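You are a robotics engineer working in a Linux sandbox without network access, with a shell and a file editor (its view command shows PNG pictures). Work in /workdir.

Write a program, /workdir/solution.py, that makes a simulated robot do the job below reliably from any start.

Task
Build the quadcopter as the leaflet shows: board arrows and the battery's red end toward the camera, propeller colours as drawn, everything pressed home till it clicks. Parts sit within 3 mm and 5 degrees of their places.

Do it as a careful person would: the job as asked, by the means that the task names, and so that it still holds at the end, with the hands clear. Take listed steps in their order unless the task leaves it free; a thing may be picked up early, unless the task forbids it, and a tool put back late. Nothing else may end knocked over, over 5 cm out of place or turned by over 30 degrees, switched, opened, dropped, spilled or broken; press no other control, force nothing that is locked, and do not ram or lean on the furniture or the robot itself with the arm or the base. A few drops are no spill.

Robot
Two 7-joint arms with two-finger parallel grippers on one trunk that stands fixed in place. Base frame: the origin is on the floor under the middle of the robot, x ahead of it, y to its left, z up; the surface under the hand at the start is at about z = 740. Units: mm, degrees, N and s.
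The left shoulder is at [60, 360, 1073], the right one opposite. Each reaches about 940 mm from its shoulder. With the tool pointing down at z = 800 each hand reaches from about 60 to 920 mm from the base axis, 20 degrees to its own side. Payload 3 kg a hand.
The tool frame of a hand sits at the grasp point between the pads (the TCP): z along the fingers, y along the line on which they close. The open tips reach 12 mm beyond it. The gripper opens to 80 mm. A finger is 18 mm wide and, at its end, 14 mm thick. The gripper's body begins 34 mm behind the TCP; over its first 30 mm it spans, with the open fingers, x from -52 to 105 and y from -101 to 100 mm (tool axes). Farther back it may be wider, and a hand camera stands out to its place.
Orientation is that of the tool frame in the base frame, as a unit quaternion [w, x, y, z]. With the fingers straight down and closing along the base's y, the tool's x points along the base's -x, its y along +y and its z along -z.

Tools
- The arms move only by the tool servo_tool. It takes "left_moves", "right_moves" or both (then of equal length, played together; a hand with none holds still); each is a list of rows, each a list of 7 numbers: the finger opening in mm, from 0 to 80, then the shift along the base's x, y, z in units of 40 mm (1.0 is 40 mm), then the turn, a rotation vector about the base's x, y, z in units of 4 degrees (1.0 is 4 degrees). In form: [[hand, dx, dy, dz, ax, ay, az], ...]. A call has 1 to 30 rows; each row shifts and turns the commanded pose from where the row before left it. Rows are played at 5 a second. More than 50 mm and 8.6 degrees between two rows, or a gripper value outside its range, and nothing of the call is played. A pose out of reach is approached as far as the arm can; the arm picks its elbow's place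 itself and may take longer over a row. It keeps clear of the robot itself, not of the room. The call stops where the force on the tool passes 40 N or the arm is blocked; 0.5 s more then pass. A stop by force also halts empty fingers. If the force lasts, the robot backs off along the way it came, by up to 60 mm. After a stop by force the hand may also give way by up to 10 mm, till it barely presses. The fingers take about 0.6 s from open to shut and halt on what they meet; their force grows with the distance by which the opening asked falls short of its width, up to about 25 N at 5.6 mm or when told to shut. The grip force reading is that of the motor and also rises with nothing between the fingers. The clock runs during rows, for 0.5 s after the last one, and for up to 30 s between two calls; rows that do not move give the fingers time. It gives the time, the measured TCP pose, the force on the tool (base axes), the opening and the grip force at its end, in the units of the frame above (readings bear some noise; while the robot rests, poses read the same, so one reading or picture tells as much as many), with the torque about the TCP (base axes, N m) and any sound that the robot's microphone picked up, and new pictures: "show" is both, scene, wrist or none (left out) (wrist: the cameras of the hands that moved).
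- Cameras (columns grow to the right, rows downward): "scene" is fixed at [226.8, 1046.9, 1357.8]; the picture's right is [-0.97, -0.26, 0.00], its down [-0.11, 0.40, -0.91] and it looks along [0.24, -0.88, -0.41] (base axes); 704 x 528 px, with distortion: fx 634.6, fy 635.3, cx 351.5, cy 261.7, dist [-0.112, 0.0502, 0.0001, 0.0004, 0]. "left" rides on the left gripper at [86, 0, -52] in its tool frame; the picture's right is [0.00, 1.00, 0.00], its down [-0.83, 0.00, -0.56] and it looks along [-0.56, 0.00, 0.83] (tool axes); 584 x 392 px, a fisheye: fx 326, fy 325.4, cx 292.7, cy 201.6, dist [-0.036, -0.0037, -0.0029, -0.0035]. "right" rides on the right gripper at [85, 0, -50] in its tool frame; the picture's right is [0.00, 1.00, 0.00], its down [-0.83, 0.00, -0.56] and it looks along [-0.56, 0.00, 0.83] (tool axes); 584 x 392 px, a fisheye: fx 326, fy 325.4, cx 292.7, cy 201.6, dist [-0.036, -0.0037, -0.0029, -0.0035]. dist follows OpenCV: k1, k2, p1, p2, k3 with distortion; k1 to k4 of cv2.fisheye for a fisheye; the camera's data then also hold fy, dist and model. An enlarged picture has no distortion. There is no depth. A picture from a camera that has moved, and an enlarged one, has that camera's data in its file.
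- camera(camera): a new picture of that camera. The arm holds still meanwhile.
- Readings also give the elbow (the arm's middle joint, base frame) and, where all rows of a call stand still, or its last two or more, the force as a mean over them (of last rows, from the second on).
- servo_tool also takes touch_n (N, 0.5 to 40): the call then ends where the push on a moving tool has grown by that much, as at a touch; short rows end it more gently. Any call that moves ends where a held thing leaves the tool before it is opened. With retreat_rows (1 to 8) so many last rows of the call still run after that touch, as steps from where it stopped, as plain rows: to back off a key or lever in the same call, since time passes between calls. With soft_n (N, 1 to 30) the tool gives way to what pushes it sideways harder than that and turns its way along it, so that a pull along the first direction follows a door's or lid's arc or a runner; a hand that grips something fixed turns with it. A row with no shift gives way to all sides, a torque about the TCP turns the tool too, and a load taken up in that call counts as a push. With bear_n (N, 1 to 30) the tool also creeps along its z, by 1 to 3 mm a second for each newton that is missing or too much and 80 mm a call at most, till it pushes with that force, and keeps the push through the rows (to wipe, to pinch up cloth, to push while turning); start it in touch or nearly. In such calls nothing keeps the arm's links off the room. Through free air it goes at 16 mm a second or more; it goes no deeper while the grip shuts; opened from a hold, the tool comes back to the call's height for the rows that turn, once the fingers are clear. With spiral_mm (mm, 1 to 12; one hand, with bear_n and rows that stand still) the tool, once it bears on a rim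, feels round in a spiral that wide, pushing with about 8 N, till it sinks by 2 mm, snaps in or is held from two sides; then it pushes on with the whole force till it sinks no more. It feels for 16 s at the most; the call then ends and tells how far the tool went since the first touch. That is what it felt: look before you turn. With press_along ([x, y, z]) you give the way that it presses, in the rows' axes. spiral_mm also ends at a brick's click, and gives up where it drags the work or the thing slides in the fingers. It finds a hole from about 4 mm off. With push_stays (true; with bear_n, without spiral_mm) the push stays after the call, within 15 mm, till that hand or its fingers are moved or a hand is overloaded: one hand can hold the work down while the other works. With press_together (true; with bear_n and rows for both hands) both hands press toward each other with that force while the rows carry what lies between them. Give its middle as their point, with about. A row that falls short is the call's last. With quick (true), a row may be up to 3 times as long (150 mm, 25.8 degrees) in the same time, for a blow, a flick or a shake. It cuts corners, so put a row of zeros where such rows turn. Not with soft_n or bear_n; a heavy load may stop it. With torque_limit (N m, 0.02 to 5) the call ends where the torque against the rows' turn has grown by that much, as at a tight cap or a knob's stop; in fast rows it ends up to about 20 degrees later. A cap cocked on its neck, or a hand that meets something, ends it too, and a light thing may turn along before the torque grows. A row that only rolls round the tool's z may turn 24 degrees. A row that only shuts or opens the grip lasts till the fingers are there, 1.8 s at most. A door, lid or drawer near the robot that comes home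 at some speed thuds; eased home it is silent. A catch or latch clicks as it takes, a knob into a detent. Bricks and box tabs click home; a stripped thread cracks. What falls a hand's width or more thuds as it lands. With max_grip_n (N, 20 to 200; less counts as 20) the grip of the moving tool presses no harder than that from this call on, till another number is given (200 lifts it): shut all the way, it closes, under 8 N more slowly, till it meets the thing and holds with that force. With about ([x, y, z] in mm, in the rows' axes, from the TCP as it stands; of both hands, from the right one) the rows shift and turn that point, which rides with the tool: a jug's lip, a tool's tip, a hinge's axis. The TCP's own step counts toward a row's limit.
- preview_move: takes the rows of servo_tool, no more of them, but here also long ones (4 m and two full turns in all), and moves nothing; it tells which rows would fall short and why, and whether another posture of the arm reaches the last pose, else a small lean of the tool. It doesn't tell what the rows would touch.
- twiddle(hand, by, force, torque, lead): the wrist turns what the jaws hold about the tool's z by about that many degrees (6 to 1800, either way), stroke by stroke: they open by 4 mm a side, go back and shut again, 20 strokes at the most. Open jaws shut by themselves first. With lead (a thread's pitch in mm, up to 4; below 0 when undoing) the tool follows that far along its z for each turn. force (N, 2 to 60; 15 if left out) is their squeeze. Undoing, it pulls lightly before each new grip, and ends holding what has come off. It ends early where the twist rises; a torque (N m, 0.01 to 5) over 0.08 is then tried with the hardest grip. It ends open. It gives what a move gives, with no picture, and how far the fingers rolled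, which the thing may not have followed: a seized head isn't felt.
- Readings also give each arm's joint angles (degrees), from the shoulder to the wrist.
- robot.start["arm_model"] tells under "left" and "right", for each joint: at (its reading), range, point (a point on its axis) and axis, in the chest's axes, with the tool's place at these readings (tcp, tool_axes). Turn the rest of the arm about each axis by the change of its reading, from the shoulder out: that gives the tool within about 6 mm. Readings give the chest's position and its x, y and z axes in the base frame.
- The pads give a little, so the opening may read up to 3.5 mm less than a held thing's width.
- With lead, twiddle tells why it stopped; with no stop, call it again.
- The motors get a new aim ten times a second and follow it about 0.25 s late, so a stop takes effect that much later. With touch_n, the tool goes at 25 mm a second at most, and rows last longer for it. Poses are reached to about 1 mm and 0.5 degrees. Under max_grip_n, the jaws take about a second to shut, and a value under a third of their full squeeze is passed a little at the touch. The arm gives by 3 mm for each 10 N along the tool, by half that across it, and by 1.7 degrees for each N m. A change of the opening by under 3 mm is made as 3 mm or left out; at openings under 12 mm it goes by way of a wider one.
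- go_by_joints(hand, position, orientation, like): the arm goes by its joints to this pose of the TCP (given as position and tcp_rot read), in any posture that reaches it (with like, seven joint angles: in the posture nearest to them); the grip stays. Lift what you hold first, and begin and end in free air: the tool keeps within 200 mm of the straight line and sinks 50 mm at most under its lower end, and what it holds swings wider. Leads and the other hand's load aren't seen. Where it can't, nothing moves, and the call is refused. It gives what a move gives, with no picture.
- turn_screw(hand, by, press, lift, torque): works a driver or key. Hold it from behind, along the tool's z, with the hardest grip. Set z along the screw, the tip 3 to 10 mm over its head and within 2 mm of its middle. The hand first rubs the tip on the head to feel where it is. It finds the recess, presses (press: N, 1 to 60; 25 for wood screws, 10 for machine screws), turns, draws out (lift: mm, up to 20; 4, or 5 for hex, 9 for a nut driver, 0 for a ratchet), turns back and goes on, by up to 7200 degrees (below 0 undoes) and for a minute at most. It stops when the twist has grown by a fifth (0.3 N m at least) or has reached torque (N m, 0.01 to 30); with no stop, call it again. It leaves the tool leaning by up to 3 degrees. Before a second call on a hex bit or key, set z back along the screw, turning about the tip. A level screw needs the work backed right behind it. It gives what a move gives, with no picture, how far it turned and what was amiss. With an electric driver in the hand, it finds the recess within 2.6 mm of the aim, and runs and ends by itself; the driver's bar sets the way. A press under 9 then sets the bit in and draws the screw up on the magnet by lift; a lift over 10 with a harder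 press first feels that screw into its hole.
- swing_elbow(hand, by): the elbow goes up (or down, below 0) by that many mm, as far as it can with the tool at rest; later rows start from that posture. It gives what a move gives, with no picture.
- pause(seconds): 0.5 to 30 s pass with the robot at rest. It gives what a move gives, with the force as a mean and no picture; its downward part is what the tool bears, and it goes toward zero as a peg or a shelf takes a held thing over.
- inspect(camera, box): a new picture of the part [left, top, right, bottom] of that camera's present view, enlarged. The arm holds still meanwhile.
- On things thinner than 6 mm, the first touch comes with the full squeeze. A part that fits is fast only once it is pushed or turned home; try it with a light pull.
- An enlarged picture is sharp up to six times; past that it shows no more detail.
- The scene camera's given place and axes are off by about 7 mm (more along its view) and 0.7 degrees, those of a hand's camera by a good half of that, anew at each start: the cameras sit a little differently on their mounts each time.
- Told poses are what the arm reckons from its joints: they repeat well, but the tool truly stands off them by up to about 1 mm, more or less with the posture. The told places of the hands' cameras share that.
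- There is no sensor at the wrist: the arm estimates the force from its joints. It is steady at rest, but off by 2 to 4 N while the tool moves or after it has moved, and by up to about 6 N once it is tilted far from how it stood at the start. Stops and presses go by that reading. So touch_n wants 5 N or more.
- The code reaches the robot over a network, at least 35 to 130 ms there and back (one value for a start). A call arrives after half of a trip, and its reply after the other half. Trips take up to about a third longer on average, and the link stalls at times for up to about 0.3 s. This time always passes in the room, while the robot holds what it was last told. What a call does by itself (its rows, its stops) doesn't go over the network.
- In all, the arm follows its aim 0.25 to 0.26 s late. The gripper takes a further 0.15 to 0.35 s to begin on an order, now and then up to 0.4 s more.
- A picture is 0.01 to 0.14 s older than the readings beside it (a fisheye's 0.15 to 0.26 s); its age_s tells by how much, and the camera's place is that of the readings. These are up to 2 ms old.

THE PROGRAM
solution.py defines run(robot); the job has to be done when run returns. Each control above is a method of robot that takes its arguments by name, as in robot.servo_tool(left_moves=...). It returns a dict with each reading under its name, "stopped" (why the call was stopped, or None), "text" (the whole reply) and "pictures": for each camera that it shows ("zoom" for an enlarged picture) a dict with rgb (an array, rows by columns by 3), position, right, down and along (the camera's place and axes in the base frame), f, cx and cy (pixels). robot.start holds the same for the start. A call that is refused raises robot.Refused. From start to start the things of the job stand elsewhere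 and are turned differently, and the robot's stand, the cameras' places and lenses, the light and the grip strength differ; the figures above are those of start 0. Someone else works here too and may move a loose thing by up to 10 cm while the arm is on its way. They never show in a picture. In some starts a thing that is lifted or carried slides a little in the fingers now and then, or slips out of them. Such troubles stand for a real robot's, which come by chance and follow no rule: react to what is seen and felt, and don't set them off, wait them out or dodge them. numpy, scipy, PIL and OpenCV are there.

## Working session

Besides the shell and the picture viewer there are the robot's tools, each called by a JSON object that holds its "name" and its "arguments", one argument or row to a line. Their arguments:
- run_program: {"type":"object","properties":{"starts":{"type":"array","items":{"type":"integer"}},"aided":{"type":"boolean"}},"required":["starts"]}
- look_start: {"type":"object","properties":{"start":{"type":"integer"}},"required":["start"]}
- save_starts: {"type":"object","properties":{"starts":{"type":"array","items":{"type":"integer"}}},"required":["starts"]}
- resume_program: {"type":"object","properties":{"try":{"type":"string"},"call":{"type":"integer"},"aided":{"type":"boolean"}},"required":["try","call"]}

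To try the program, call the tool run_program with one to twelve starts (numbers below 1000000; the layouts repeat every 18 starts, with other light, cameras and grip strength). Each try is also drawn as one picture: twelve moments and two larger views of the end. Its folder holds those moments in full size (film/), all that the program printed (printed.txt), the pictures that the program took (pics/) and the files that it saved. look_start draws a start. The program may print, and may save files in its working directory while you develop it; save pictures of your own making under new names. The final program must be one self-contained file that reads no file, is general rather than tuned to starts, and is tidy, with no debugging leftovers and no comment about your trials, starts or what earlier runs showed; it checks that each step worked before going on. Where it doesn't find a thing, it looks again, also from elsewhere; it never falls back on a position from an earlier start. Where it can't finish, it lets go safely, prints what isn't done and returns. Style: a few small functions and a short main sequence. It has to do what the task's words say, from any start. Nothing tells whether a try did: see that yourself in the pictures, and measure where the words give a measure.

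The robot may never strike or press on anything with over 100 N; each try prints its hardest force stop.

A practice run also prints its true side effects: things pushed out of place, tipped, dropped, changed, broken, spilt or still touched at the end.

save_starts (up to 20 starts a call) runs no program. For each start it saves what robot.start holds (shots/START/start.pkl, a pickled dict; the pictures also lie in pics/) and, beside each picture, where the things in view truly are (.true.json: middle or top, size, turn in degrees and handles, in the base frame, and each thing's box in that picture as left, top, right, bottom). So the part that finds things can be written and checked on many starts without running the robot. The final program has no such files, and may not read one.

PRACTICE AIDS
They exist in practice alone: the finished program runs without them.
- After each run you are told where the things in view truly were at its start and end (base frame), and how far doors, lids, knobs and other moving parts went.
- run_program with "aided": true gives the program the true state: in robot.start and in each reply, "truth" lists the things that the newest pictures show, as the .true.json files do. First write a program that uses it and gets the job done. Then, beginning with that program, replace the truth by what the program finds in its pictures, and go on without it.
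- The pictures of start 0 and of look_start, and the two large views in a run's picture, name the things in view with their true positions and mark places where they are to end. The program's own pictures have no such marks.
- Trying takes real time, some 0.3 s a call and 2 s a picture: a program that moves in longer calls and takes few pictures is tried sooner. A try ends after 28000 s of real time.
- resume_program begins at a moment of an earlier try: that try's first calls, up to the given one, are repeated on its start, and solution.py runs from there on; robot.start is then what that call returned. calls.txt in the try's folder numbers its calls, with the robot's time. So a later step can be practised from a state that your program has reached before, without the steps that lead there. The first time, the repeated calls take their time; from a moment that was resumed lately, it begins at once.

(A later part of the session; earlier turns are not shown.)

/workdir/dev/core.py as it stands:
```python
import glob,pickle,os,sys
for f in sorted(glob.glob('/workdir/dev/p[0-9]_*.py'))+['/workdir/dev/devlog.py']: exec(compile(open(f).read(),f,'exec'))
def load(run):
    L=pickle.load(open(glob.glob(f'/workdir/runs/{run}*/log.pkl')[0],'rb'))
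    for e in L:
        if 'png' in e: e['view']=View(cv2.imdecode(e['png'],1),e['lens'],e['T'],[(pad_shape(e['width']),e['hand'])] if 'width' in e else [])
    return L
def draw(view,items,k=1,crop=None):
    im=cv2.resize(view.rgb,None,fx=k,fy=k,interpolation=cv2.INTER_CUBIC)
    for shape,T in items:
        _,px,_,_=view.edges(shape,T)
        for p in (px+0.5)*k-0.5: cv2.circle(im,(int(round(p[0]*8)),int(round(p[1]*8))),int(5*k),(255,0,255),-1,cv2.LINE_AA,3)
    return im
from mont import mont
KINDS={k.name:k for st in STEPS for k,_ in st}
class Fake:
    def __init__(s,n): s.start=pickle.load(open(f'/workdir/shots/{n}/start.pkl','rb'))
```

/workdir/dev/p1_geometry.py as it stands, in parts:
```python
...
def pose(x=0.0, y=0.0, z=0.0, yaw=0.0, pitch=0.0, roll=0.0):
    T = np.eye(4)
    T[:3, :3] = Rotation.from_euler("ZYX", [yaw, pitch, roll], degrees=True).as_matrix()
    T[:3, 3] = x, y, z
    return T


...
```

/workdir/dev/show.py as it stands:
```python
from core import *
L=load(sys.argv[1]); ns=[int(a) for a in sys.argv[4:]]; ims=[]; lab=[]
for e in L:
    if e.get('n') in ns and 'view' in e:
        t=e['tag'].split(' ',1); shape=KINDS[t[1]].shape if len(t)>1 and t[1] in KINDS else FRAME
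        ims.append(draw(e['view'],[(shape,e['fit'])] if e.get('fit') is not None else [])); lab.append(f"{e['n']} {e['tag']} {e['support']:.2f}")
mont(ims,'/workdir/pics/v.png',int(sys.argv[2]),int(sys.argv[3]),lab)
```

{"name": "run_program", "arguments": {
  "starts": [2,16],
  "aided": true
}}

```text
start 2: the program crashed; ended at 425 s after 272 calls; force stops 0; side effects: none; picture: runs/011_start2/film.png
truly, at the start (base frame, mm): quadcopter frame middle [657.0, 54.0, 760.0], turned -91.0 degrees; green motor board middle [549.0, -87.0, 745.0], turned -84.0 degrees; purple flight board middle [615.0, -196.0, 745.0], turned 134.0 degrees; black camera middle [512.0, -261.0, 751.0], turned -114.0 degrees; yellow flight battery middle [547.0, 227.0, 750.0], turned -38.0 degrees; red canopy middle [710.0, -343.0, 755.0], turned 11.0 degrees; white aerial middle [801.0, 83.0, 747.0], turned 176.0 degrees; quadcopter motor middle [504.0, 67.0, 754.0], turned -150.0 degrees; quadcopter motor middle [510.0, 157.0, 754.0], turned 94.0 degrees; quadcopter motor middle [456.0, -35.0, 754.0], turned -58.0 degrees; quadcopter motor middle [549.0, 304.0, 754.0], turned 67.0 degrees; orange propeller middle [719.0, -148.0, 768.0], turned -96.0 degrees; orange propeller middle [674.0, 305.0, 768.0], turned -100.0 degrees; blue propeller middle [773.0, -157.0, 768.0], turned -97.0 degrees; blue propeller middle [728.0, 300.0, 768.0], turned -97.0 degrees; short peg board middle [746.0, -153.0, 755.0], turned -100.0 degrees
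truly, at the end (base frame, mm): quadcopter frame middle [667.0, 52.0, 760.0], turned -91.0 degrees; green motor board middle [666.0, 18.0, 761.0], turned -91.0 degrees; purple flight board middle [666.0, 18.0, 771.0], turned -91.0 degrees; black camera middle [666.0, -34.0, 768.0], turned -91.0 degrees; yellow flight battery middle [667.0, 87.0, 767.0], turned -91.0 degrees; red canopy middle [666.0, 18.0, 772.0], turned 89.0 degrees; white aerial middle [801.0, 83.0, 747.0], turned 176.0 degrees; quadcopter motor middle [748.0, -28.0, 772.0], turned -170.0 degrees; quadcopter motor middle [586.0, 124.0, 772.0], turned 88.0 degrees; quadcopter motor middle [750.0, 122.0, 771.0], turned -31.0 degrees; quadcopter motor middle [584.0, -26.0, 771.0], turned 49.0 degrees; orange propeller middle [719.0, -148.0, 768.0], turned -96.0 degrees; orange propeller middle [674.0, 305.0, 768.0], turned -100.0 degrees; blue propeller middle [773.0, -157.0, 768.0], turned -97.0 degrees; blue propeller middle [728.0, 300.0, 768.0], turned -97.0 degrees; leaflet middle [981.0, -21.0, 873.0], turned -100.0 degrees
48  23.34  87.12  97.79  68.33] [ 5.8 77.8 19.6 24.6 16.4 87.6 75. ] [-0.6  0.3 -0.4]
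[268   420s] walk left 0 7 3 [800.4  101.   887.    65.36  36.74   0.17] [ 5.8 77.8 19.6 24.6 16.4 87.6 75. ] [ -1.8   82.58  54.31  25.87 -17.82  87.17  80.93]
[269   421s] swing left [ 2.94 78.84 31.36 25.14  4.99 86.97 76.84] [ 6.6 80.2 19.5 20.  16.4 89.4 75.5] [0.  0.2 0.1]
[270   423s] swing left [ -1.8   82.58  54.31  25.87 -17.82  87.17  80.93] [ 1.6 77.6 33.1 28.4  3.6 85.4 77. ] [ 0.1  0.3 -0.6]
[270   423s] walk left 3 7 2 [800.5  101.3  886.4   65.35  36.89   0.13] [ 1.6 77.6 33.1 28.4  3.6 85.4 77. ] [ -2.88  82.33  55.49  27.69 -18.8   86.42  81.26]
[271   425s] swing left [ -2.88  82.33  55.49  27.69 -18.8   86.42  81.26] [-0.6 78.9 41.5 28.9 -4.7 85.4 78.5] [-0.4  0.7 -0.3]
Traceback (most recent call last):
  File "solution.py", line 1066, in run
    try: step=advance(b,step)
              ~~~~~~~^^^^^^^^
  File "solution.py", line 1000, in advance
    take(bench, grasp)
    ~~~~^^^^^^^^^^^^^^
  File "solution.py", line 915, in take
    see_piece(bench, arm, piece)
    ~~~~~~~~~^^^^^^^^^^^^^^^^^^^
  File "solution.py", line 839, in see_piece
    raise Astray("the " + piece.kind.name + " has moved", piece.T[:3, 3])
<run_path>.Astray: the aerial has moved

During handling of the above exception, another exception occurred:

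Traceback (most recent call last):
  File "solution.py", line 1072, in run
    b.held=None; a.move(pose(z=60)@a.aim); travel(a,b.relief(),a.facing(np.r_[e.near,740],0,22,330),opening=80)
                                           ~~~~~~^^^^^^^^^^^^^^^^^^^^^^^^^^^^^^^^^^^^^^^^^^^^^^^^^^^^^^^^^^^^^^
  File "solution.py", line 788, in travel
    return walk(arm, path + [goal], opening)
  File "solution.py", line 775, in walk
    return arm.play(path, opening)
           ~~~~~~~~^^^^^^^^^^^^^^^
  File "solution.py", line 511, in play
    reply = self.robot.servo_tool(**{self.side + "_moves": rows}, **limits)
  File "solution.py", line 1018, in g
    rep=f(**k); s.n+=1; s.note(rep)
Refused: row 1 steps farther than a row can; nothing moved

start 16: the program crashed; ended at 42 s after 28 calls; force stops 0; side effects: none; picture: runs/011_start16/film.png
truly, at the start (base frame, mm): quadcopter frame middle [682.0, 68.0, 760.0], turned -80.0 degrees; green motor board middle [757.0, -278.0, 745.0], turned 124.0 degrees; purple flight board middle [434.0, 178.0, 745.0], turned 102.0 degrees; black camera middle [498.0, 1.0, 751.0], turned -141.0 degrees; yellow flight battery middle [702.0, 372.0, 750.0], turned 63.0 degrees; red canopy middle [457.0, -183.0, 755.0], turned 122.0 degrees; white aerial middle [497.0, 137.0, 747.0], turned 3.0 degrees; quadcopter motor middle [455.0, 240.0, 754.0], turned 30.0 degrees; quadcopter motor middle [565.0, 263.0, 754.0], turned 157.0 degrees; quadcopter motor middle [539.0, 192.0, 754.0], turned -177.0 degrees; quadcopter motor middle [436.0, 25.0, 754.0], turned 157.0 degrees; orange propeller middle [611.0, -140.0, 768.0], turned -80.0 degrees; orange propeller middle [492.0, 377.0, 768.0], turned -99.0 degrees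; blue propeller middle [665.0, -134.0, 768.0], turned -81.0 degrees; blue propeller middle [547.0, 373.0, 768.0], turned -96.0 degrees; long peg board middle [547.0, 373.0, 755.0], turned -94.0 degrees
truly, at the end (base frame, mm): quadcopter frame middle [682.0, 68.0, 760.0], turned -80.0 degrees; green motor board middle [757.0, -278.0, 745.0], turned 124.0 degrees; purple flight board middle [434.0, 178.0, 745.0], turned 102.0 degrees; black camera middle [498.0, 1.0, 751.0], turned -141.0 degrees; yellow flight battery middle [702.0, 372.0, 750.0], turned 63.0 degrees; red canopy middle [457.0, -183.0, 755.0], turned 122.0 degrees; white aerial middle [497.0, 137.0, 747.0], turned 3.0 degrees; quadcopter motor middle [455.0, 240.0, 754.0], turned 30.0 degrees; quadcopter motor middle [565.0, 263.0, 754.0], turned 157.0 degrees; quadcopter motor middle [539.0, 192.0, 754.0], turned -177.0 degrees; quadcopter motor middle [436.0, 25.0, 754.0], turned 157.0 degrees; orange propeller middle [611.0, -140.0, 768.0], turned -80.0 degrees; orange propeller middle [492.0, 377.0, 768.0], turned -99.0 degrees; blue propeller middle [665.0, -134.0, 768.0], turned -81.0 degrees; blue propeller middle [547.0, 373.0, 768.0], turned -96.0 degrees; leaflet middle [913.0, 71.0, 873.0], turned -89.0 degrees
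[  4     7s]    survey 0 [0. 0. 0. 0. 0. 0.]
[  6     9s]    survey 0 [0. 0. 0. 0. 0. 0.]
[  8    11s]    survey 0 [0. 0. 0. 0. 0. 0.]
[ 10    13s]    survey 0 [0. 0. 0. 0. 0. 0.]
[ 13    17s]    survey 0 [0. 0. 0. 0. 0. 0.]
[ 15    19s]    survey 0 [0. 0. 0. 0. 0. 0.]
[ 17    22s]    survey 0 [0. 0. 0. 0. 0. 0.]
[ 19    24s]    survey 0 [0. 0. 0. 0. 0. 0.]
[ 20    26s] pieces 14
[ 22    30s]    calib 0.55 [ 2.71 -6.92 -4.97 -0.84 -0.13 -0.18]
[ 24    34s]    calib 0.52 [ 9.77 -1.06 -1.27 -1.05 -1.15 -0.96]
[ 26    38s]    calib 0.44 [-0.74 -9.32 -2.06 -0.62 -0.71  0.07]
[ 28    42s]    calib 0.52 [-8.87 -0.59 -1.   -0.4   1.27  2.06]
[ 28    42s] calibrated left 0 [0. 0. 0. 0. 0. 0. 0. 0. 0. 0.] 0.0
Traceback (most recent call last):
  File "solution.py", line 1062, in run
    for a in arms: use(b,a); calibrate(b,a)
                             ~~~~~~~~~^^^^^
  File "solution.py", line 901, in calibrate
    raise Astray("the frame did not hold still", middle)
<run_path>.Astray: the frame did not hold still
```

```bash
cd /workdir; cat > dev/sq.sh <<'E'
#!/bin/bash
# squeeze a printed log
sed -E 's/\.([0-9])[0-9]*/.\1/g; s/\. / /g; s/\.\]/]/g; s/-0(\.0)?([] ])/0\2/g; s/\[ +/[/g; s/ +\]/]/g; s/  +/ /g; s/; the commanded pose.*//; s/stopped in row/stop/; s/\((left|right) hand\): //; s/the force on the tool changed by as much as was asked/touch/; s/ \[\]$//; s/ miss \[[^]]*\]//'
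E
chmod +x dev/sq.sh; ls runs; grep -v "survey\|calib \|load \|  frame 0.[789]" runs/011*/printed.txt | dev/sq.sh
```

```text
002_start7
003_start7
004_start7
005_start7
006_start7
007_start7
008_start7
009_start7
010_start7
011_start16
011_start2
runs/011_start16/printed.txt:[20 26s] pieces 14
runs/011_start16/printed.txt:[28 42s] calibrated left 0 [0 0 0 0 0 0 0 0 0 0] 0.0
runs/011_start16/printed.txt:Traceback (most recent call last):
runs/011_start16/printed.txt: File "<frozen runpy>", line 203, in _run_module_as_main
runs/011_start16/printed.txt: File "<frozen runpy>", line 88, in _run_code
runs/011_start16/printed.txt: got = runpy.run_path("solution.py")["run"](Robot())
runs/011_start16/printed.txt: File "solution.py", line 1062, in run
runs/011_start16/printed.txt: for a in arms: use(b,a); calibrate(b,a)
runs/011_start16/printed.txt: ~~~~~~~~~^^^^^
runs/011_start16/printed.txt: File "solution.py", line 901, in calibrate
runs/011_start16/printed.txt: raise Astray("the frame did not hold still", middle)
runs/011_start16/printed.txt:<run_path>.Astray: the frame did not hold still
runs/011_start2/printed.txt:[20 27s] pieces 15
runs/011_start2/printed.txt:[28 44s] calibrated left 3 [-3.4 4.5 8.5 -0.1 0.1 0.4 1.1 0.7 0.0 0] 0.1
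runs/011_start2/printed.txt:[29 48s] walk right 0 20 1 [329.8 -349.9 1129.8 0.0 0 0] [12.8 -55.3 -8 154.7 -6.7 80.5 9.1] [5.3 -54.7 -2.4 154.7 -2.0 79.9 4.2]
runs/011_start2/printed.txt:[30 50s] swing right [5.3 -54.7 -2.4 154.7 -2.0 79.9 4.2] [5.5 -54.7 -2.5 154.8 -2.1 80 4.2] [0.4 0.2 -0.1]
runs/011_start2/printed.txt:[38 66s] calibrated right 4 [5.1 0.5 2.7 0.1 0.4 0 -0.7 -0.2 -0.1 -0.1] 0.1
runs/011_start2/printed.txt:[38 66s] == green board 13 left [549 -87 755.4 -84 0 0] [656.8 19.5 771.2 -91.1 0 0]
runs/011_start2/printed.txt:[41 77s] piece green board 0.9 [1.4 0 0.2 0.3 0 0.0]
runs/011_start2/printed.txt:[59 99s] l {'touch_n': 7} d [-0.4 -0.3 0.4] F [0.8 -0.3 1.8] w 37.2
runs/011_start2/printed.txt:[60 101s] l {'bear_n': 16} d [0.3 -0.5 0.4] F [-2.2 1.2 16] w 37.2
runs/011_start2/printed.txt:[61 104s] l {} d [0.1 -0.5 0.6] F [1.6 -0.8 -1.3] w 46.2
runs/011_start2/printed.txt:[62 105s] l {} d [-0.5 0.4 39.4] F [0.4 0.3 0] w 46.2
runs/011_start2/printed.txt:[64 105s] seat green board 0.8 [-0.1 0.1 -0.4 0.1 0.1 0]
runs/011_start2/printed.txt:[64 105s] result green board clicked False sits True
runs/011_start2/printed.txt:[64 105s] == purple board 17 right [615 -196 753.5 -46 0 0] [657.6 18.0 780.2 89.1 0.1 0]
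runs/011_start2/printed.txt:[67 115s] piece purple board 0.9 [-1.1 0 -0.2 0.1 0 0]
runs/011_start2/printed.txt:[85 141s] r {'touch_n': 7} d [1.6 0.6 1.5] F [-0.7 0.5 3.6] w 37.1
runs/011_start2/printed.txt:[86 143s] r {'bear_n': 16} d [1.6 0.6 1.1] F [-4 -3 15.3] w 37.1
runs/011_start2/printed.txt:[87 145s] r {'bear_n': 23} d [1.7 0.5 0.4] F [-5.7 -4.9 23.1] w 37.1 ['heard: snap']
runs/011_start2/printed.txt:[88 147s] r {} d [2.1 0.5 0] F [-0.3 0.4 0] w 46.1
runs/011_start2/printed.txt:[89 148s] r {} d [1 0.4 36.8] F [1.5 1.8 0.6] w 46.1
runs/011_start2/printed.txt:[91 148s] seat purple board 0.8 [-0.1 -0.2 0.3 0.0 0 0]
runs/011_start2/printed.txt:[91 148s] result purple board clicked True sits True
runs/011_start2/printed.txt:[91 148s] == camera 1 left [514.2 -255.9 758.8 -114 0 0] [657.9 -27.1 774.4 -90.9 0.1 0.0]
runs/011_start2/printed.txt:[92 151s] walk right 10 16 6 [567.1 -82.6 914.2 64.3 -0.3 0] [-28.5 32.4 60 119.1 -37.2 49.4 -10.9] [21.1 17.0 7.6 121.1 -3.1 41.6 -33.5]
runs/011_start2/printed.txt:[93 152s] swing right [-16.4 24.3 46.4 120.1 -24.8 44.9 -18.9] [-15.9 24.1 45.9 120.3 -24.2 44.6 -19.4] [-0.1 0.1 -0.2]
runs/011_start2/printed.txt:[94 154s] swing right [0.9 19.1 28.3 120.8 -13.1 42.5 -26.7] [0.3 19.4 28.9 120.8 -13 42.4 -27] [0.1 0.3 -0.2]
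runs/011_start2/printed.txt:[95 155s] swing right [21.1 17.0 7.6 121.1 -3.1 41.6 -33.5] [20.8 17.2 8.1 121 -3.5 41.8 -33.3] [-0.4 0.3 -0.1]
runs/011_start2/printed.txt:[98 165s] piece camera 0.8 [2.4 0.3 -0.5 0.3 0 0]
runs/011_start2/printed.txt:[112 183s] l {'touch_n': 7} d [-0.2 -0.3 3.4] F [0.1 -0.4 0.7] w 18.3 ["stop 5 touch
runs/011_start2/printed.txt:[113 185s] l {'bear_n': 16} d [0.4 -1.1 0.5] F [-0.8 0.4 10.5] w 18.4
runs/011_start2/printed.txt:[114 187s] l {'bear_n': 23} d [0.6 -1.1 -0.4] F [-5.2 4.3 23.3] w 18.3 ['heard: snap']
runs/011_start2/printed.txt:[115 188s] l {} d [0.5 -1.3 -0.6] F [0.8 -0.9 -0.3] w 27.3 ['heard: pop']
runs/011_start2/printed.txt:[116 190s] l {} d [-0.1 -0.2 34.7] F [-0.2 -0.2 -0.1] w 27.3
runs/011_start2/printed.txt:[118 190s] seat camera 0.9 [0.3 0.6 0.6 0.3 -0.3 -0.5]
runs/011_start2/printed.txt:[118 190s] result camera clicked True sits True
runs/011_start2/printed.txt:[118 190s] == battery 2 right [547 227 759.8 142 0 0] [661.2 86.2 776.5 89.1 -0.2 0.0]
runs/011_start2/printed.txt:[121 202s] piece battery 0.9 [1.2 -1.3 0 -0.6 0 0.0]
runs/011_start2/printed.txt:[137 221s] r {'touch_n': 7} d [0.6 0.1 1.2] F [-0.2 0.6 1.3] w 25.5 ["stop 5 touch
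runs/011_start2/printed.txt:[138 223s] r {'bear_n': 16} d [1.5 1.3 0.5] F [-4.3 -1.8 14.8] w 25.5
runs/011_start2/printed.txt:[139 225s] r {'bear_n': 23} d [1.5 1.3 0] F [-7.2 -5.3 23.4] w 25.5 ['heard: snap']
runs/011_start2/printed.txt:[140 228s] r {} d [1.5 1.4 0] F [0.2 0.3 -0.9] w 34.5
runs/011_start2/printed.txt:[141 229s] r {} d [0.5 0.1 34.5] F [-0.2 0.9 -0.6] w 34.5
runs/011_start2/printed.txt:[143 229s] seat battery 0.9 [-0.7 -0.2 -1.3 0.0 0.1 0]
runs/011_start2/printed.txt:[143 229s] result battery clicked True sits True
runs/011_start2/printed.txt:[143 229s] == canopy 14 right [710 -343 759.8 11 0 0] [661.2 18.3 776.3 88.9 -0.2 0]
runs/011_start2/printed.txt:[145 235s] piece canopy 0.9 [-0.5 -0.2 -0.1 -0.8 0.0 0]
runs/011_start2/printed.txt:[161 258s] r {'touch_n': 7} d [0.3 0 1.5] F [0.6 1 1.3] w 50.6 ["stop 13 touch
runs/011_start2/printed.txt:[162 260s] r {'bear_n': 16} d [1.2 0.5 1.4] F [-5 -2.8 15.8] w 50.6
runs/011_start2/printed.txt:[163 262s] r {'bear_n': 23} d [1.3 0.6 1.3] F [-6.2 -4.7 22.3] w 50.6
runs/011_start2/printed.txt:[164 264s] r {'bear_n': 30} d [1.4 0.6 0.1] F [-10 -6.7 29.9] w 50.6 ['heard: snap']
runs/011_start2/printed.txt:[165 266s] r {} d [2.4 0.5 0.1] F [0.7 1.2 -0.6] w 58.6
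runs/011_start2/printed.txt:[166 268s] r {} d [0.6 0.1 32.2] F [-1.5 0.1 -1.3] w 58.6
runs/011_start2/printed.txt:[168 268s] seat canopy 0.9 [0.0 0.2 0.4 0 0.2 0]
runs/011_start2/printed.txt:[168 268s] result canopy clicked True sits True
runs/011_start2/printed.txt:[168 268s] == motor 0 right [510 157 759.8 94 0 0] [583.5 124.4 776.0 88.9 -0.2 0]
runs/011_start2/printed.txt:[170 273s] piece motor 0.8 [-0.4 0.5 -1.1 0.2 0.0 0]
runs/011_start2/printed.txt:[182 288s] r {'touch_n': 7} d [0.1 0.2 4.8] F [-0.1 0.6 1.6] w 26.6 ["stop 4 touch
runs/011_start2/printed.txt:[183 290s] r {'bear_n': 16} d [0.6 3.3 0.0] F [-2.5 1.2 13] w 26.6
runs/011_start2/printed.txt:[184 292s] r {'bear_n': 23} d [1.0 3.2 -0.9] F [-6.4 -0.7 23.2] w 26.6
runs/011_start2/printed.txt:[185 294s] r {'bear_n': 30} d [1.6 3.5 -1.1] F [-7 -2.8 30.8] w 26.6
runs/011_start2/printed.txt:[186 296s] r {} d [2.2 3.5 0.0] F [-0.6 2.3 0.8] w 36.6
runs/011_start2/printed.txt:[187 298s] r {} d [-0.2 -0.2 29.5] F [0.8 -0.7 0.9] w 36.6
runs/011_start2/printed.txt:[189 298s] seat motor 0.9 [0.5 -0.1 0.1 0.0 0.0 0.0]
runs/011_start2/printed.txt:[189 298s] result motor clicked False sits True
runs/011_start2/printed.txt:[189 298s] == motor 0 right [504 67 759.8 90 0 0] [745.2 -28.4 776.6 69.3 0 0]
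runs/011_start2/printed.txt:[191 302s] piece motor 0.8 [0 0.2 -0.9 -0.1 0.0 0.0]
runs/011_start2/printed.txt:[203 318s] r {'touch_n': 7} d [0.2 0.4 4.5] F [-0.3 1 0.4] w 26.4 ["stop 5 touch
runs/011_start2/printed.txt:[204 320s] r {'bear_n': 16} d [1.7 2.5 1.8] F [-2.9 1.5 16.5] w 26.4
runs/011_start2/printed.txt:[205 322s] r {'bear_n': 23} d [2.3 3.9 0.2] F [-4.5 3.6 23.2] w 26.4
runs/011_start2/printed.txt:[206 324s] r {'bear_n': 30} d [3.1 3.9 -0.4] F [-5.7 1.8 29.3] w 26.4
runs/011_start2/printed.txt:[207 326s] r {} d [4.0 3.6 -0.3] F [0.2 0.6 0.1] w 36.4
runs/011_start2/printed.txt:[208 328s] r {} d [0.4 -0.3 27.7] F [-0.5 2 -1] w 36.4
runs/011_start2/printed.txt:[210 328s] seat motor 0.9 [0.0 -0.9 0.2 0.1 0 0.2]
runs/011_start2/printed.txt:[210 328s] result motor clicked False sits True
runs/011_start2/printed.txt:[210 328s] == motor 1 left [456 -35 759.8 -98 0 0] [748.5 120.8 776.3 -70.7 0.1 0.1]
runs/011_start2/printed.txt:[213 340s] piece motor 0.9 [1.8 -1.2 -0.6 -0.2 0.0 0.0]
runs/011_start2/printed.txt:[227 359s] l {'touch_n': 7} d [0.2 -1.6 2.5] F [1.5 0.8 0.7] w 26.4 ["stop 5 touch
runs/011_start2/printed.txt:[228 361s] l {'bear_n': 16} d [1.4 -1.8 -0.2] F [-3.3 3.1 15.7] w 26.4
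runs/011_start2/printed.txt:[229 363s] l {'bear_n': 23} d [1.9 -2.3 -2.0] F [-6.2 2.9 23.1] w 26.4 ['heard: snap']
runs/011_start2/printed.txt:[230 365s] l {} d [1.8 -2.4 -2.0] F [1.9 -0.8 -0.3] w 36.3
runs/011_start2/printed.txt:[231 366s] l {} d [0.7 -1.0 33.0] F [1.1 -1.1 0] w 36.3
runs/011_start2/printed.txt:[233 366s] seat motor 0.9 [1.0 -0.7 -0.7 -0.2 -0.2 -0.3]
runs/011_start2/printed.txt:[233 366s] result motor clicked True sits True
runs/011_start2/printed.txt:[233 366s] == motor 9 left [549.1 303.4 761.4 -73 12 0] [583.3 -28.2 777.5 -90.9 11.9 0.0]
runs/011_start2/printed.txt:[235 371s] piece motor 0.9 [-1.9 -1.8 -1.0 0.2 0.0 -0.1]
runs/011_start2/printed.txt:[251 392s] l {'touch_n': 7} d [0.3 -1.2 2.5] F [1 -1 0.5] w 26.1 ["stop 5 touch
runs/011_start2/printed.txt:[252 394s] l {'bear_n': 16} d [0.4 -2.2 -1.7] F [-4.3 0.9 16.3] w 26.1 ['heard: snap']
runs/011_start2/printed.txt:[253 396s] l {} d [0.4 -2.1 -1.7] F [1 -1.4 0.2] w 36.1
runs/011_start2/printed.txt:[254 397s] l {} d [1.1 -0.9 39.5] F [2.2 -0.9 -0.1] w 36.1
runs/011_start2/printed.txt:[256 397s] seat motor 0.9 [0 -0.5 -0.7 0.0 0.1 0]
runs/011_start2/printed.txt:[256 397s] result motor clicked True sits True
runs/011_start2/printed.txt:[256 397s] == aerial 154 left [806.2 110.2 756.2 79 40 0] [669.9 142.9 822.0 -110.8 -45.2 0.1]
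runs/011_start2/printed.txt:[259 408s] piece aerial 0.3 [-0.1 -7.6 -1.4 0.8 0.0 -9.7]
runs/011_start2/printed.txt:[259 408s] ASTRAY the aerial has moved [794.3 48.6]
runs/011_start2/printed.txt:[261 411s] l {} d F [1.2 -0.8 -0.2] w 79.9
runs/011_start2/printed.txt:[261 411s] walk left 12 7 5 [796.4 82.9 922.2 43.2 31.8 -0.5] [5.9 76.5 18 26.6 18.1 86.7 74.6] [11.4 77.2 6.5 17.0 20.1 102.2 59.8]
runs/011_start2/printed.txt:[262 412s] swing left [11.3 83.8 19.3 6 7.1 106.9 62.3] [6 77.3 18.2 25.2 17.9 87.3 74.7] [-0.8 0.3 -0.5]
runs/011_start2/printed.txt:[263 413s] swing left [3.6 47.8 15.1 72.2 13.2 77.8 54.9] [3 76.5 27.4 28.7 9.2 85.4 76.1] [-0.2 0.1 0.5]
runs/011_start2/printed.txt:[264 415s] swing left [11.4 77.2 6.5 17.0 20.1 102.2 59.8] [3.9 77.6 26.4 26.3 9.9 86.4 76] [-0.5 0.1 -0.4]
runs/011_start2/printed.txt:[264 415s] walk left 3 7 8 [801 100.7 887.4 65.4 36.6 0.1] [3.9 77.6 26.4 26.3 9.9 86.4 76] [21.1 82.3 -53.4 23.3 87.1 97.7 68.3]
runs/011_start2/printed.txt:[265 416s] swing left [9.5 76 4.2 26.1 31.3 88.0 72.3] [4.1 76.8 24.6 27.4 11.7 86 75.6] [-0.1 -0.3 0.3]
runs/011_start2/printed.txt:[266 418s] swing left [14.4 76.7 -15.2 25.3 49.9 90.8 69.9] [5.5 77.8 20.6 24.9 15.4 87.3 75.1] [-0.1 0 -0.6]
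runs/011_start2/printed.txt:[267 419s] swing left [18.2 78.7 -33.3 24.4 67.3 93.9 68.6] [5.7 77.8 20 24.6 16.1 87.6 75] [-0.3 0.4 -0.7]
runs/011_start2/printed.txt:[268 420s] swing left [21.1 82.3 -53.4 23.3 87.1 97.7 68.3] [5.8 77.8 19.6 24.6 16.4 87.6 75] [-0.6 0.3 -0.4]
runs/011_start2/printed.txt:[268 420s] walk left 0 7 3 [800.4 101 887 65.3 36.7 0.1] [5.8 77.8 19.6 24.6 16.4 87.6 75] [-1.8 82.5 54.3 25.8 -17.8 87.1 80.9]
runs/011_start2/printed.txt:[269 421s] swing left [2.9 78.8 31.3 25.1 4.9 86.9 76.8] [6.6 80.2 19.5 20 16.4 89.4 75.5] [0 0.2 0.1]
runs/011_start2/printed.txt:[270 423s] swing left [-1.8 82.5 54.3 25.8 -17.8 87.1 80.9] [1.6 77.6 33.1 28.4 3.6 85.4 77] [0.1 0.3 -0.6]
runs/011_start2/printed.txt:[270 423s] walk left 3 7 2 [800.5 101.3 886.4 65.3 36.8 0.1] [1.6 77.6 33.1 28.4 3.6 85.4 77] [-2.8 82.3 55.4 27.6 -18.8 86.4 81.2]
runs/011_start2/printed.txt:[271 425s] swing left [-2.8 82.3 55.4 27.6 -18.8 86.4 81.2] [-0.6 78.9 41.5 28.9 -4.7 85.4 78.5] [-0.4 0.7 -0.3]
runs/011_start2/printed.txt:Traceback (most recent call last):
runs/011_start2/printed.txt: File "solution.py", line 1066, in run
runs/011_start2/printed.txt: try: step=advance(b,step)
runs/011_start2/printed.txt: ~~~~~~~^^^^^^^^
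runs/011_start2/printed.txt: File "solution.py", line 1000, in advance
runs/011_start2/printed.txt: take(bench, grasp)
runs/011_start2/printed.txt: ~~~~^^^^^^^^^^^^^^
runs/011_start2/printed.txt: File "solution.py", line 915, in take
runs/011_start2/printed.txt: see_piece(bench, arm, piece)
runs/011_start2/printed.txt: ~~~~~~~~~^^^^^^^^^^^^^^^^^^^
runs/011_start2/printed.txt: File "solution.py", line 839, in see_piece
runs/011_start2/printed.txt: raise Astray("the " + piece.kind.name + " has moved", piece.T[:3, 3])
runs/011_start2/printed.txt:<run_path>.Astray: the aerial has moved
runs/011_start2/printed.txt:
runs/011_start2/printed.txt:During handling of the above exception, another exception occurred:
runs/011_start2/printed.txt:
runs/011_start2/printed.txt:Traceback (most recent call last):
runs/011_start2/printed.txt: File "<frozen runpy>", line 203, in _run_module_as_main
runs/011_start2/printed.txt: File "<frozen runpy>", line 88, in _run_code
runs/011_start2/printed.txt: got = runpy.run_path("solution.py")["run"](Robot())
runs/011_start2/printed.txt: File "solution.py", line 1072, in run
runs/011_start2/printed.txt: b.held=None; a.move(pose(z=60)@a.aim); travel(a,b.relief(),a.facing(np.r_[e.near,740],0,22,330),opening=80)
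runs/011_start2/printed.txt: ~~~~~~^^^^^^^^^^^^^^^^^^^^^^^^^^^^^^^^^^^^^^^^^^^^^^^^^^^^^^^^^^^^^^
runs/011_start2/printed.txt: File "solution.py", line 788, in travel
runs/011_start2/printed.txt: return walk(arm, path + [goal], opening)
runs/011_start2/printed.txt: File "solution.py", line 775, in walk
runs/011_start2/printed.txt: return arm.play(path, opening)
runs/011_start2/printed.txt: ~~~~~~~~^^^^^^^^^^^^^^^
runs/011_start2/printed.txt: File "solution.py", line 511, in play
runs/011_start2/printed.txt: reply = self.robot.servo_tool(**{self.side + "_moves": rows}, **limits)
runs/011_start2/printed.txt: File "solution.py", line 1018, in g
runs/011_start2/printed.txt: rep=f(**k); s.n+=1; s.note(rep)
runs/011_start2/printed.txt: return self._answer()
runs/011_start2/printed.txt: ~~~~~~~~~~~~^^
runs/011_start2/printed.txt: raise Refused(got["refused"])
runs/011_start2/printed.txt:Refused: row 1 steps farther than a row can; nothing moved
```

```bash
cd /workdir; sed -n '/== motor/,/== aerial/p' runs/011_start2/printed.txt | grep "frame\|load\|==" | dev/sq.sh | cut -c1-90; cd dev; python3 show.py 011_start2 3 400 178 179 180 181 189 259 2>&1 | tail -3
```

```text
[168 268s] == motor 0 right [510 157 759.8 94 0 0] [583.5 124.4 776.0 88.9 -0.2 0]
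[176 282s] load motor 0.8 [2.1 0.3 -0.1 -0.1 -0.4 0]
[177 282s] frame 0.8 [0.2 -0.8 0 0 -0.1 0.0]
[179 284s] load motor 0.8 [0.0 0 0 -0.1 0 0]
[180 284s] frame 0.8 [0.0 0.2 -0.1 0 0 0.0]
[188 298s] frame 0.8 [0.3 0.5 0.9 0.4 0.0 0.0]
[189 298s] == motor 0 right [504 67 759.8 90 0 0] [745.2 -28.4 776.6 69.3 0 0]
[197 312s] load motor 0.8 [-0.9 -2.0 -0.3 0 0.3 -0.4]
[198 312s] frame 0.7 [-0.3 0.8 -0.8 0.0 0.1 0]
[200 315s] load motor 0.8 [-0.1 0 0 0.0 0.3 0.0]
[201 315s] frame 0.7 [-0.3 -0.1 0.0 0 0 0.0]
[209 328s] frame 0.7 [1.1 0.8 0.3 -0.1 0.0 0]
[210 328s] == motor 1 left [456 -35 759.8 -98 0 0] [748.5 120.8 776.3 -70.7 0.1 0.1]
[221 353s] load motor 0.8 [1.8 -0.5 -0.4 -0.2 -0.5 0.0]
[222 353s] frame 0.7 [1.1 -0.1 0.3 0.2 -0.1 0]
[224 355s] load motor 0.8 [0.0 0 0 0 0.0 0]
[225 355s] frame 0.8 [0 0.0 -0.4 0 0 0]
[232 366s] frame 0.7 [0 1.0 0 -0.3 0 0.0]
[233 366s] == motor 9 left [549.1 303.4 761.4 -73 12 0] [583.3 -28.2 777.5 -90.9 11.9 0.0]
[241 382s] load motor 0.8 [-0.4 -0.3 -0.5 0 0 -0.3]
[242 382s] frame 0.7 [-0.2 -0.2 0.1 0 0.0 0]
[246 386s] load motor 0.8 [0 0.0 0.0 0 0.0 0]
[247 386s] frame 0.8 [0 0.0 0.1 0 0.0 0.0]
[255 397s] frame 0.7 [0.4 0.2 0.0 0.2 0 0.1]
[256 397s] == aerial 154 left [806.2 110.2 756.2 79 40 0] [669.9 142.9 822.0 -110.8 -45.2 
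```

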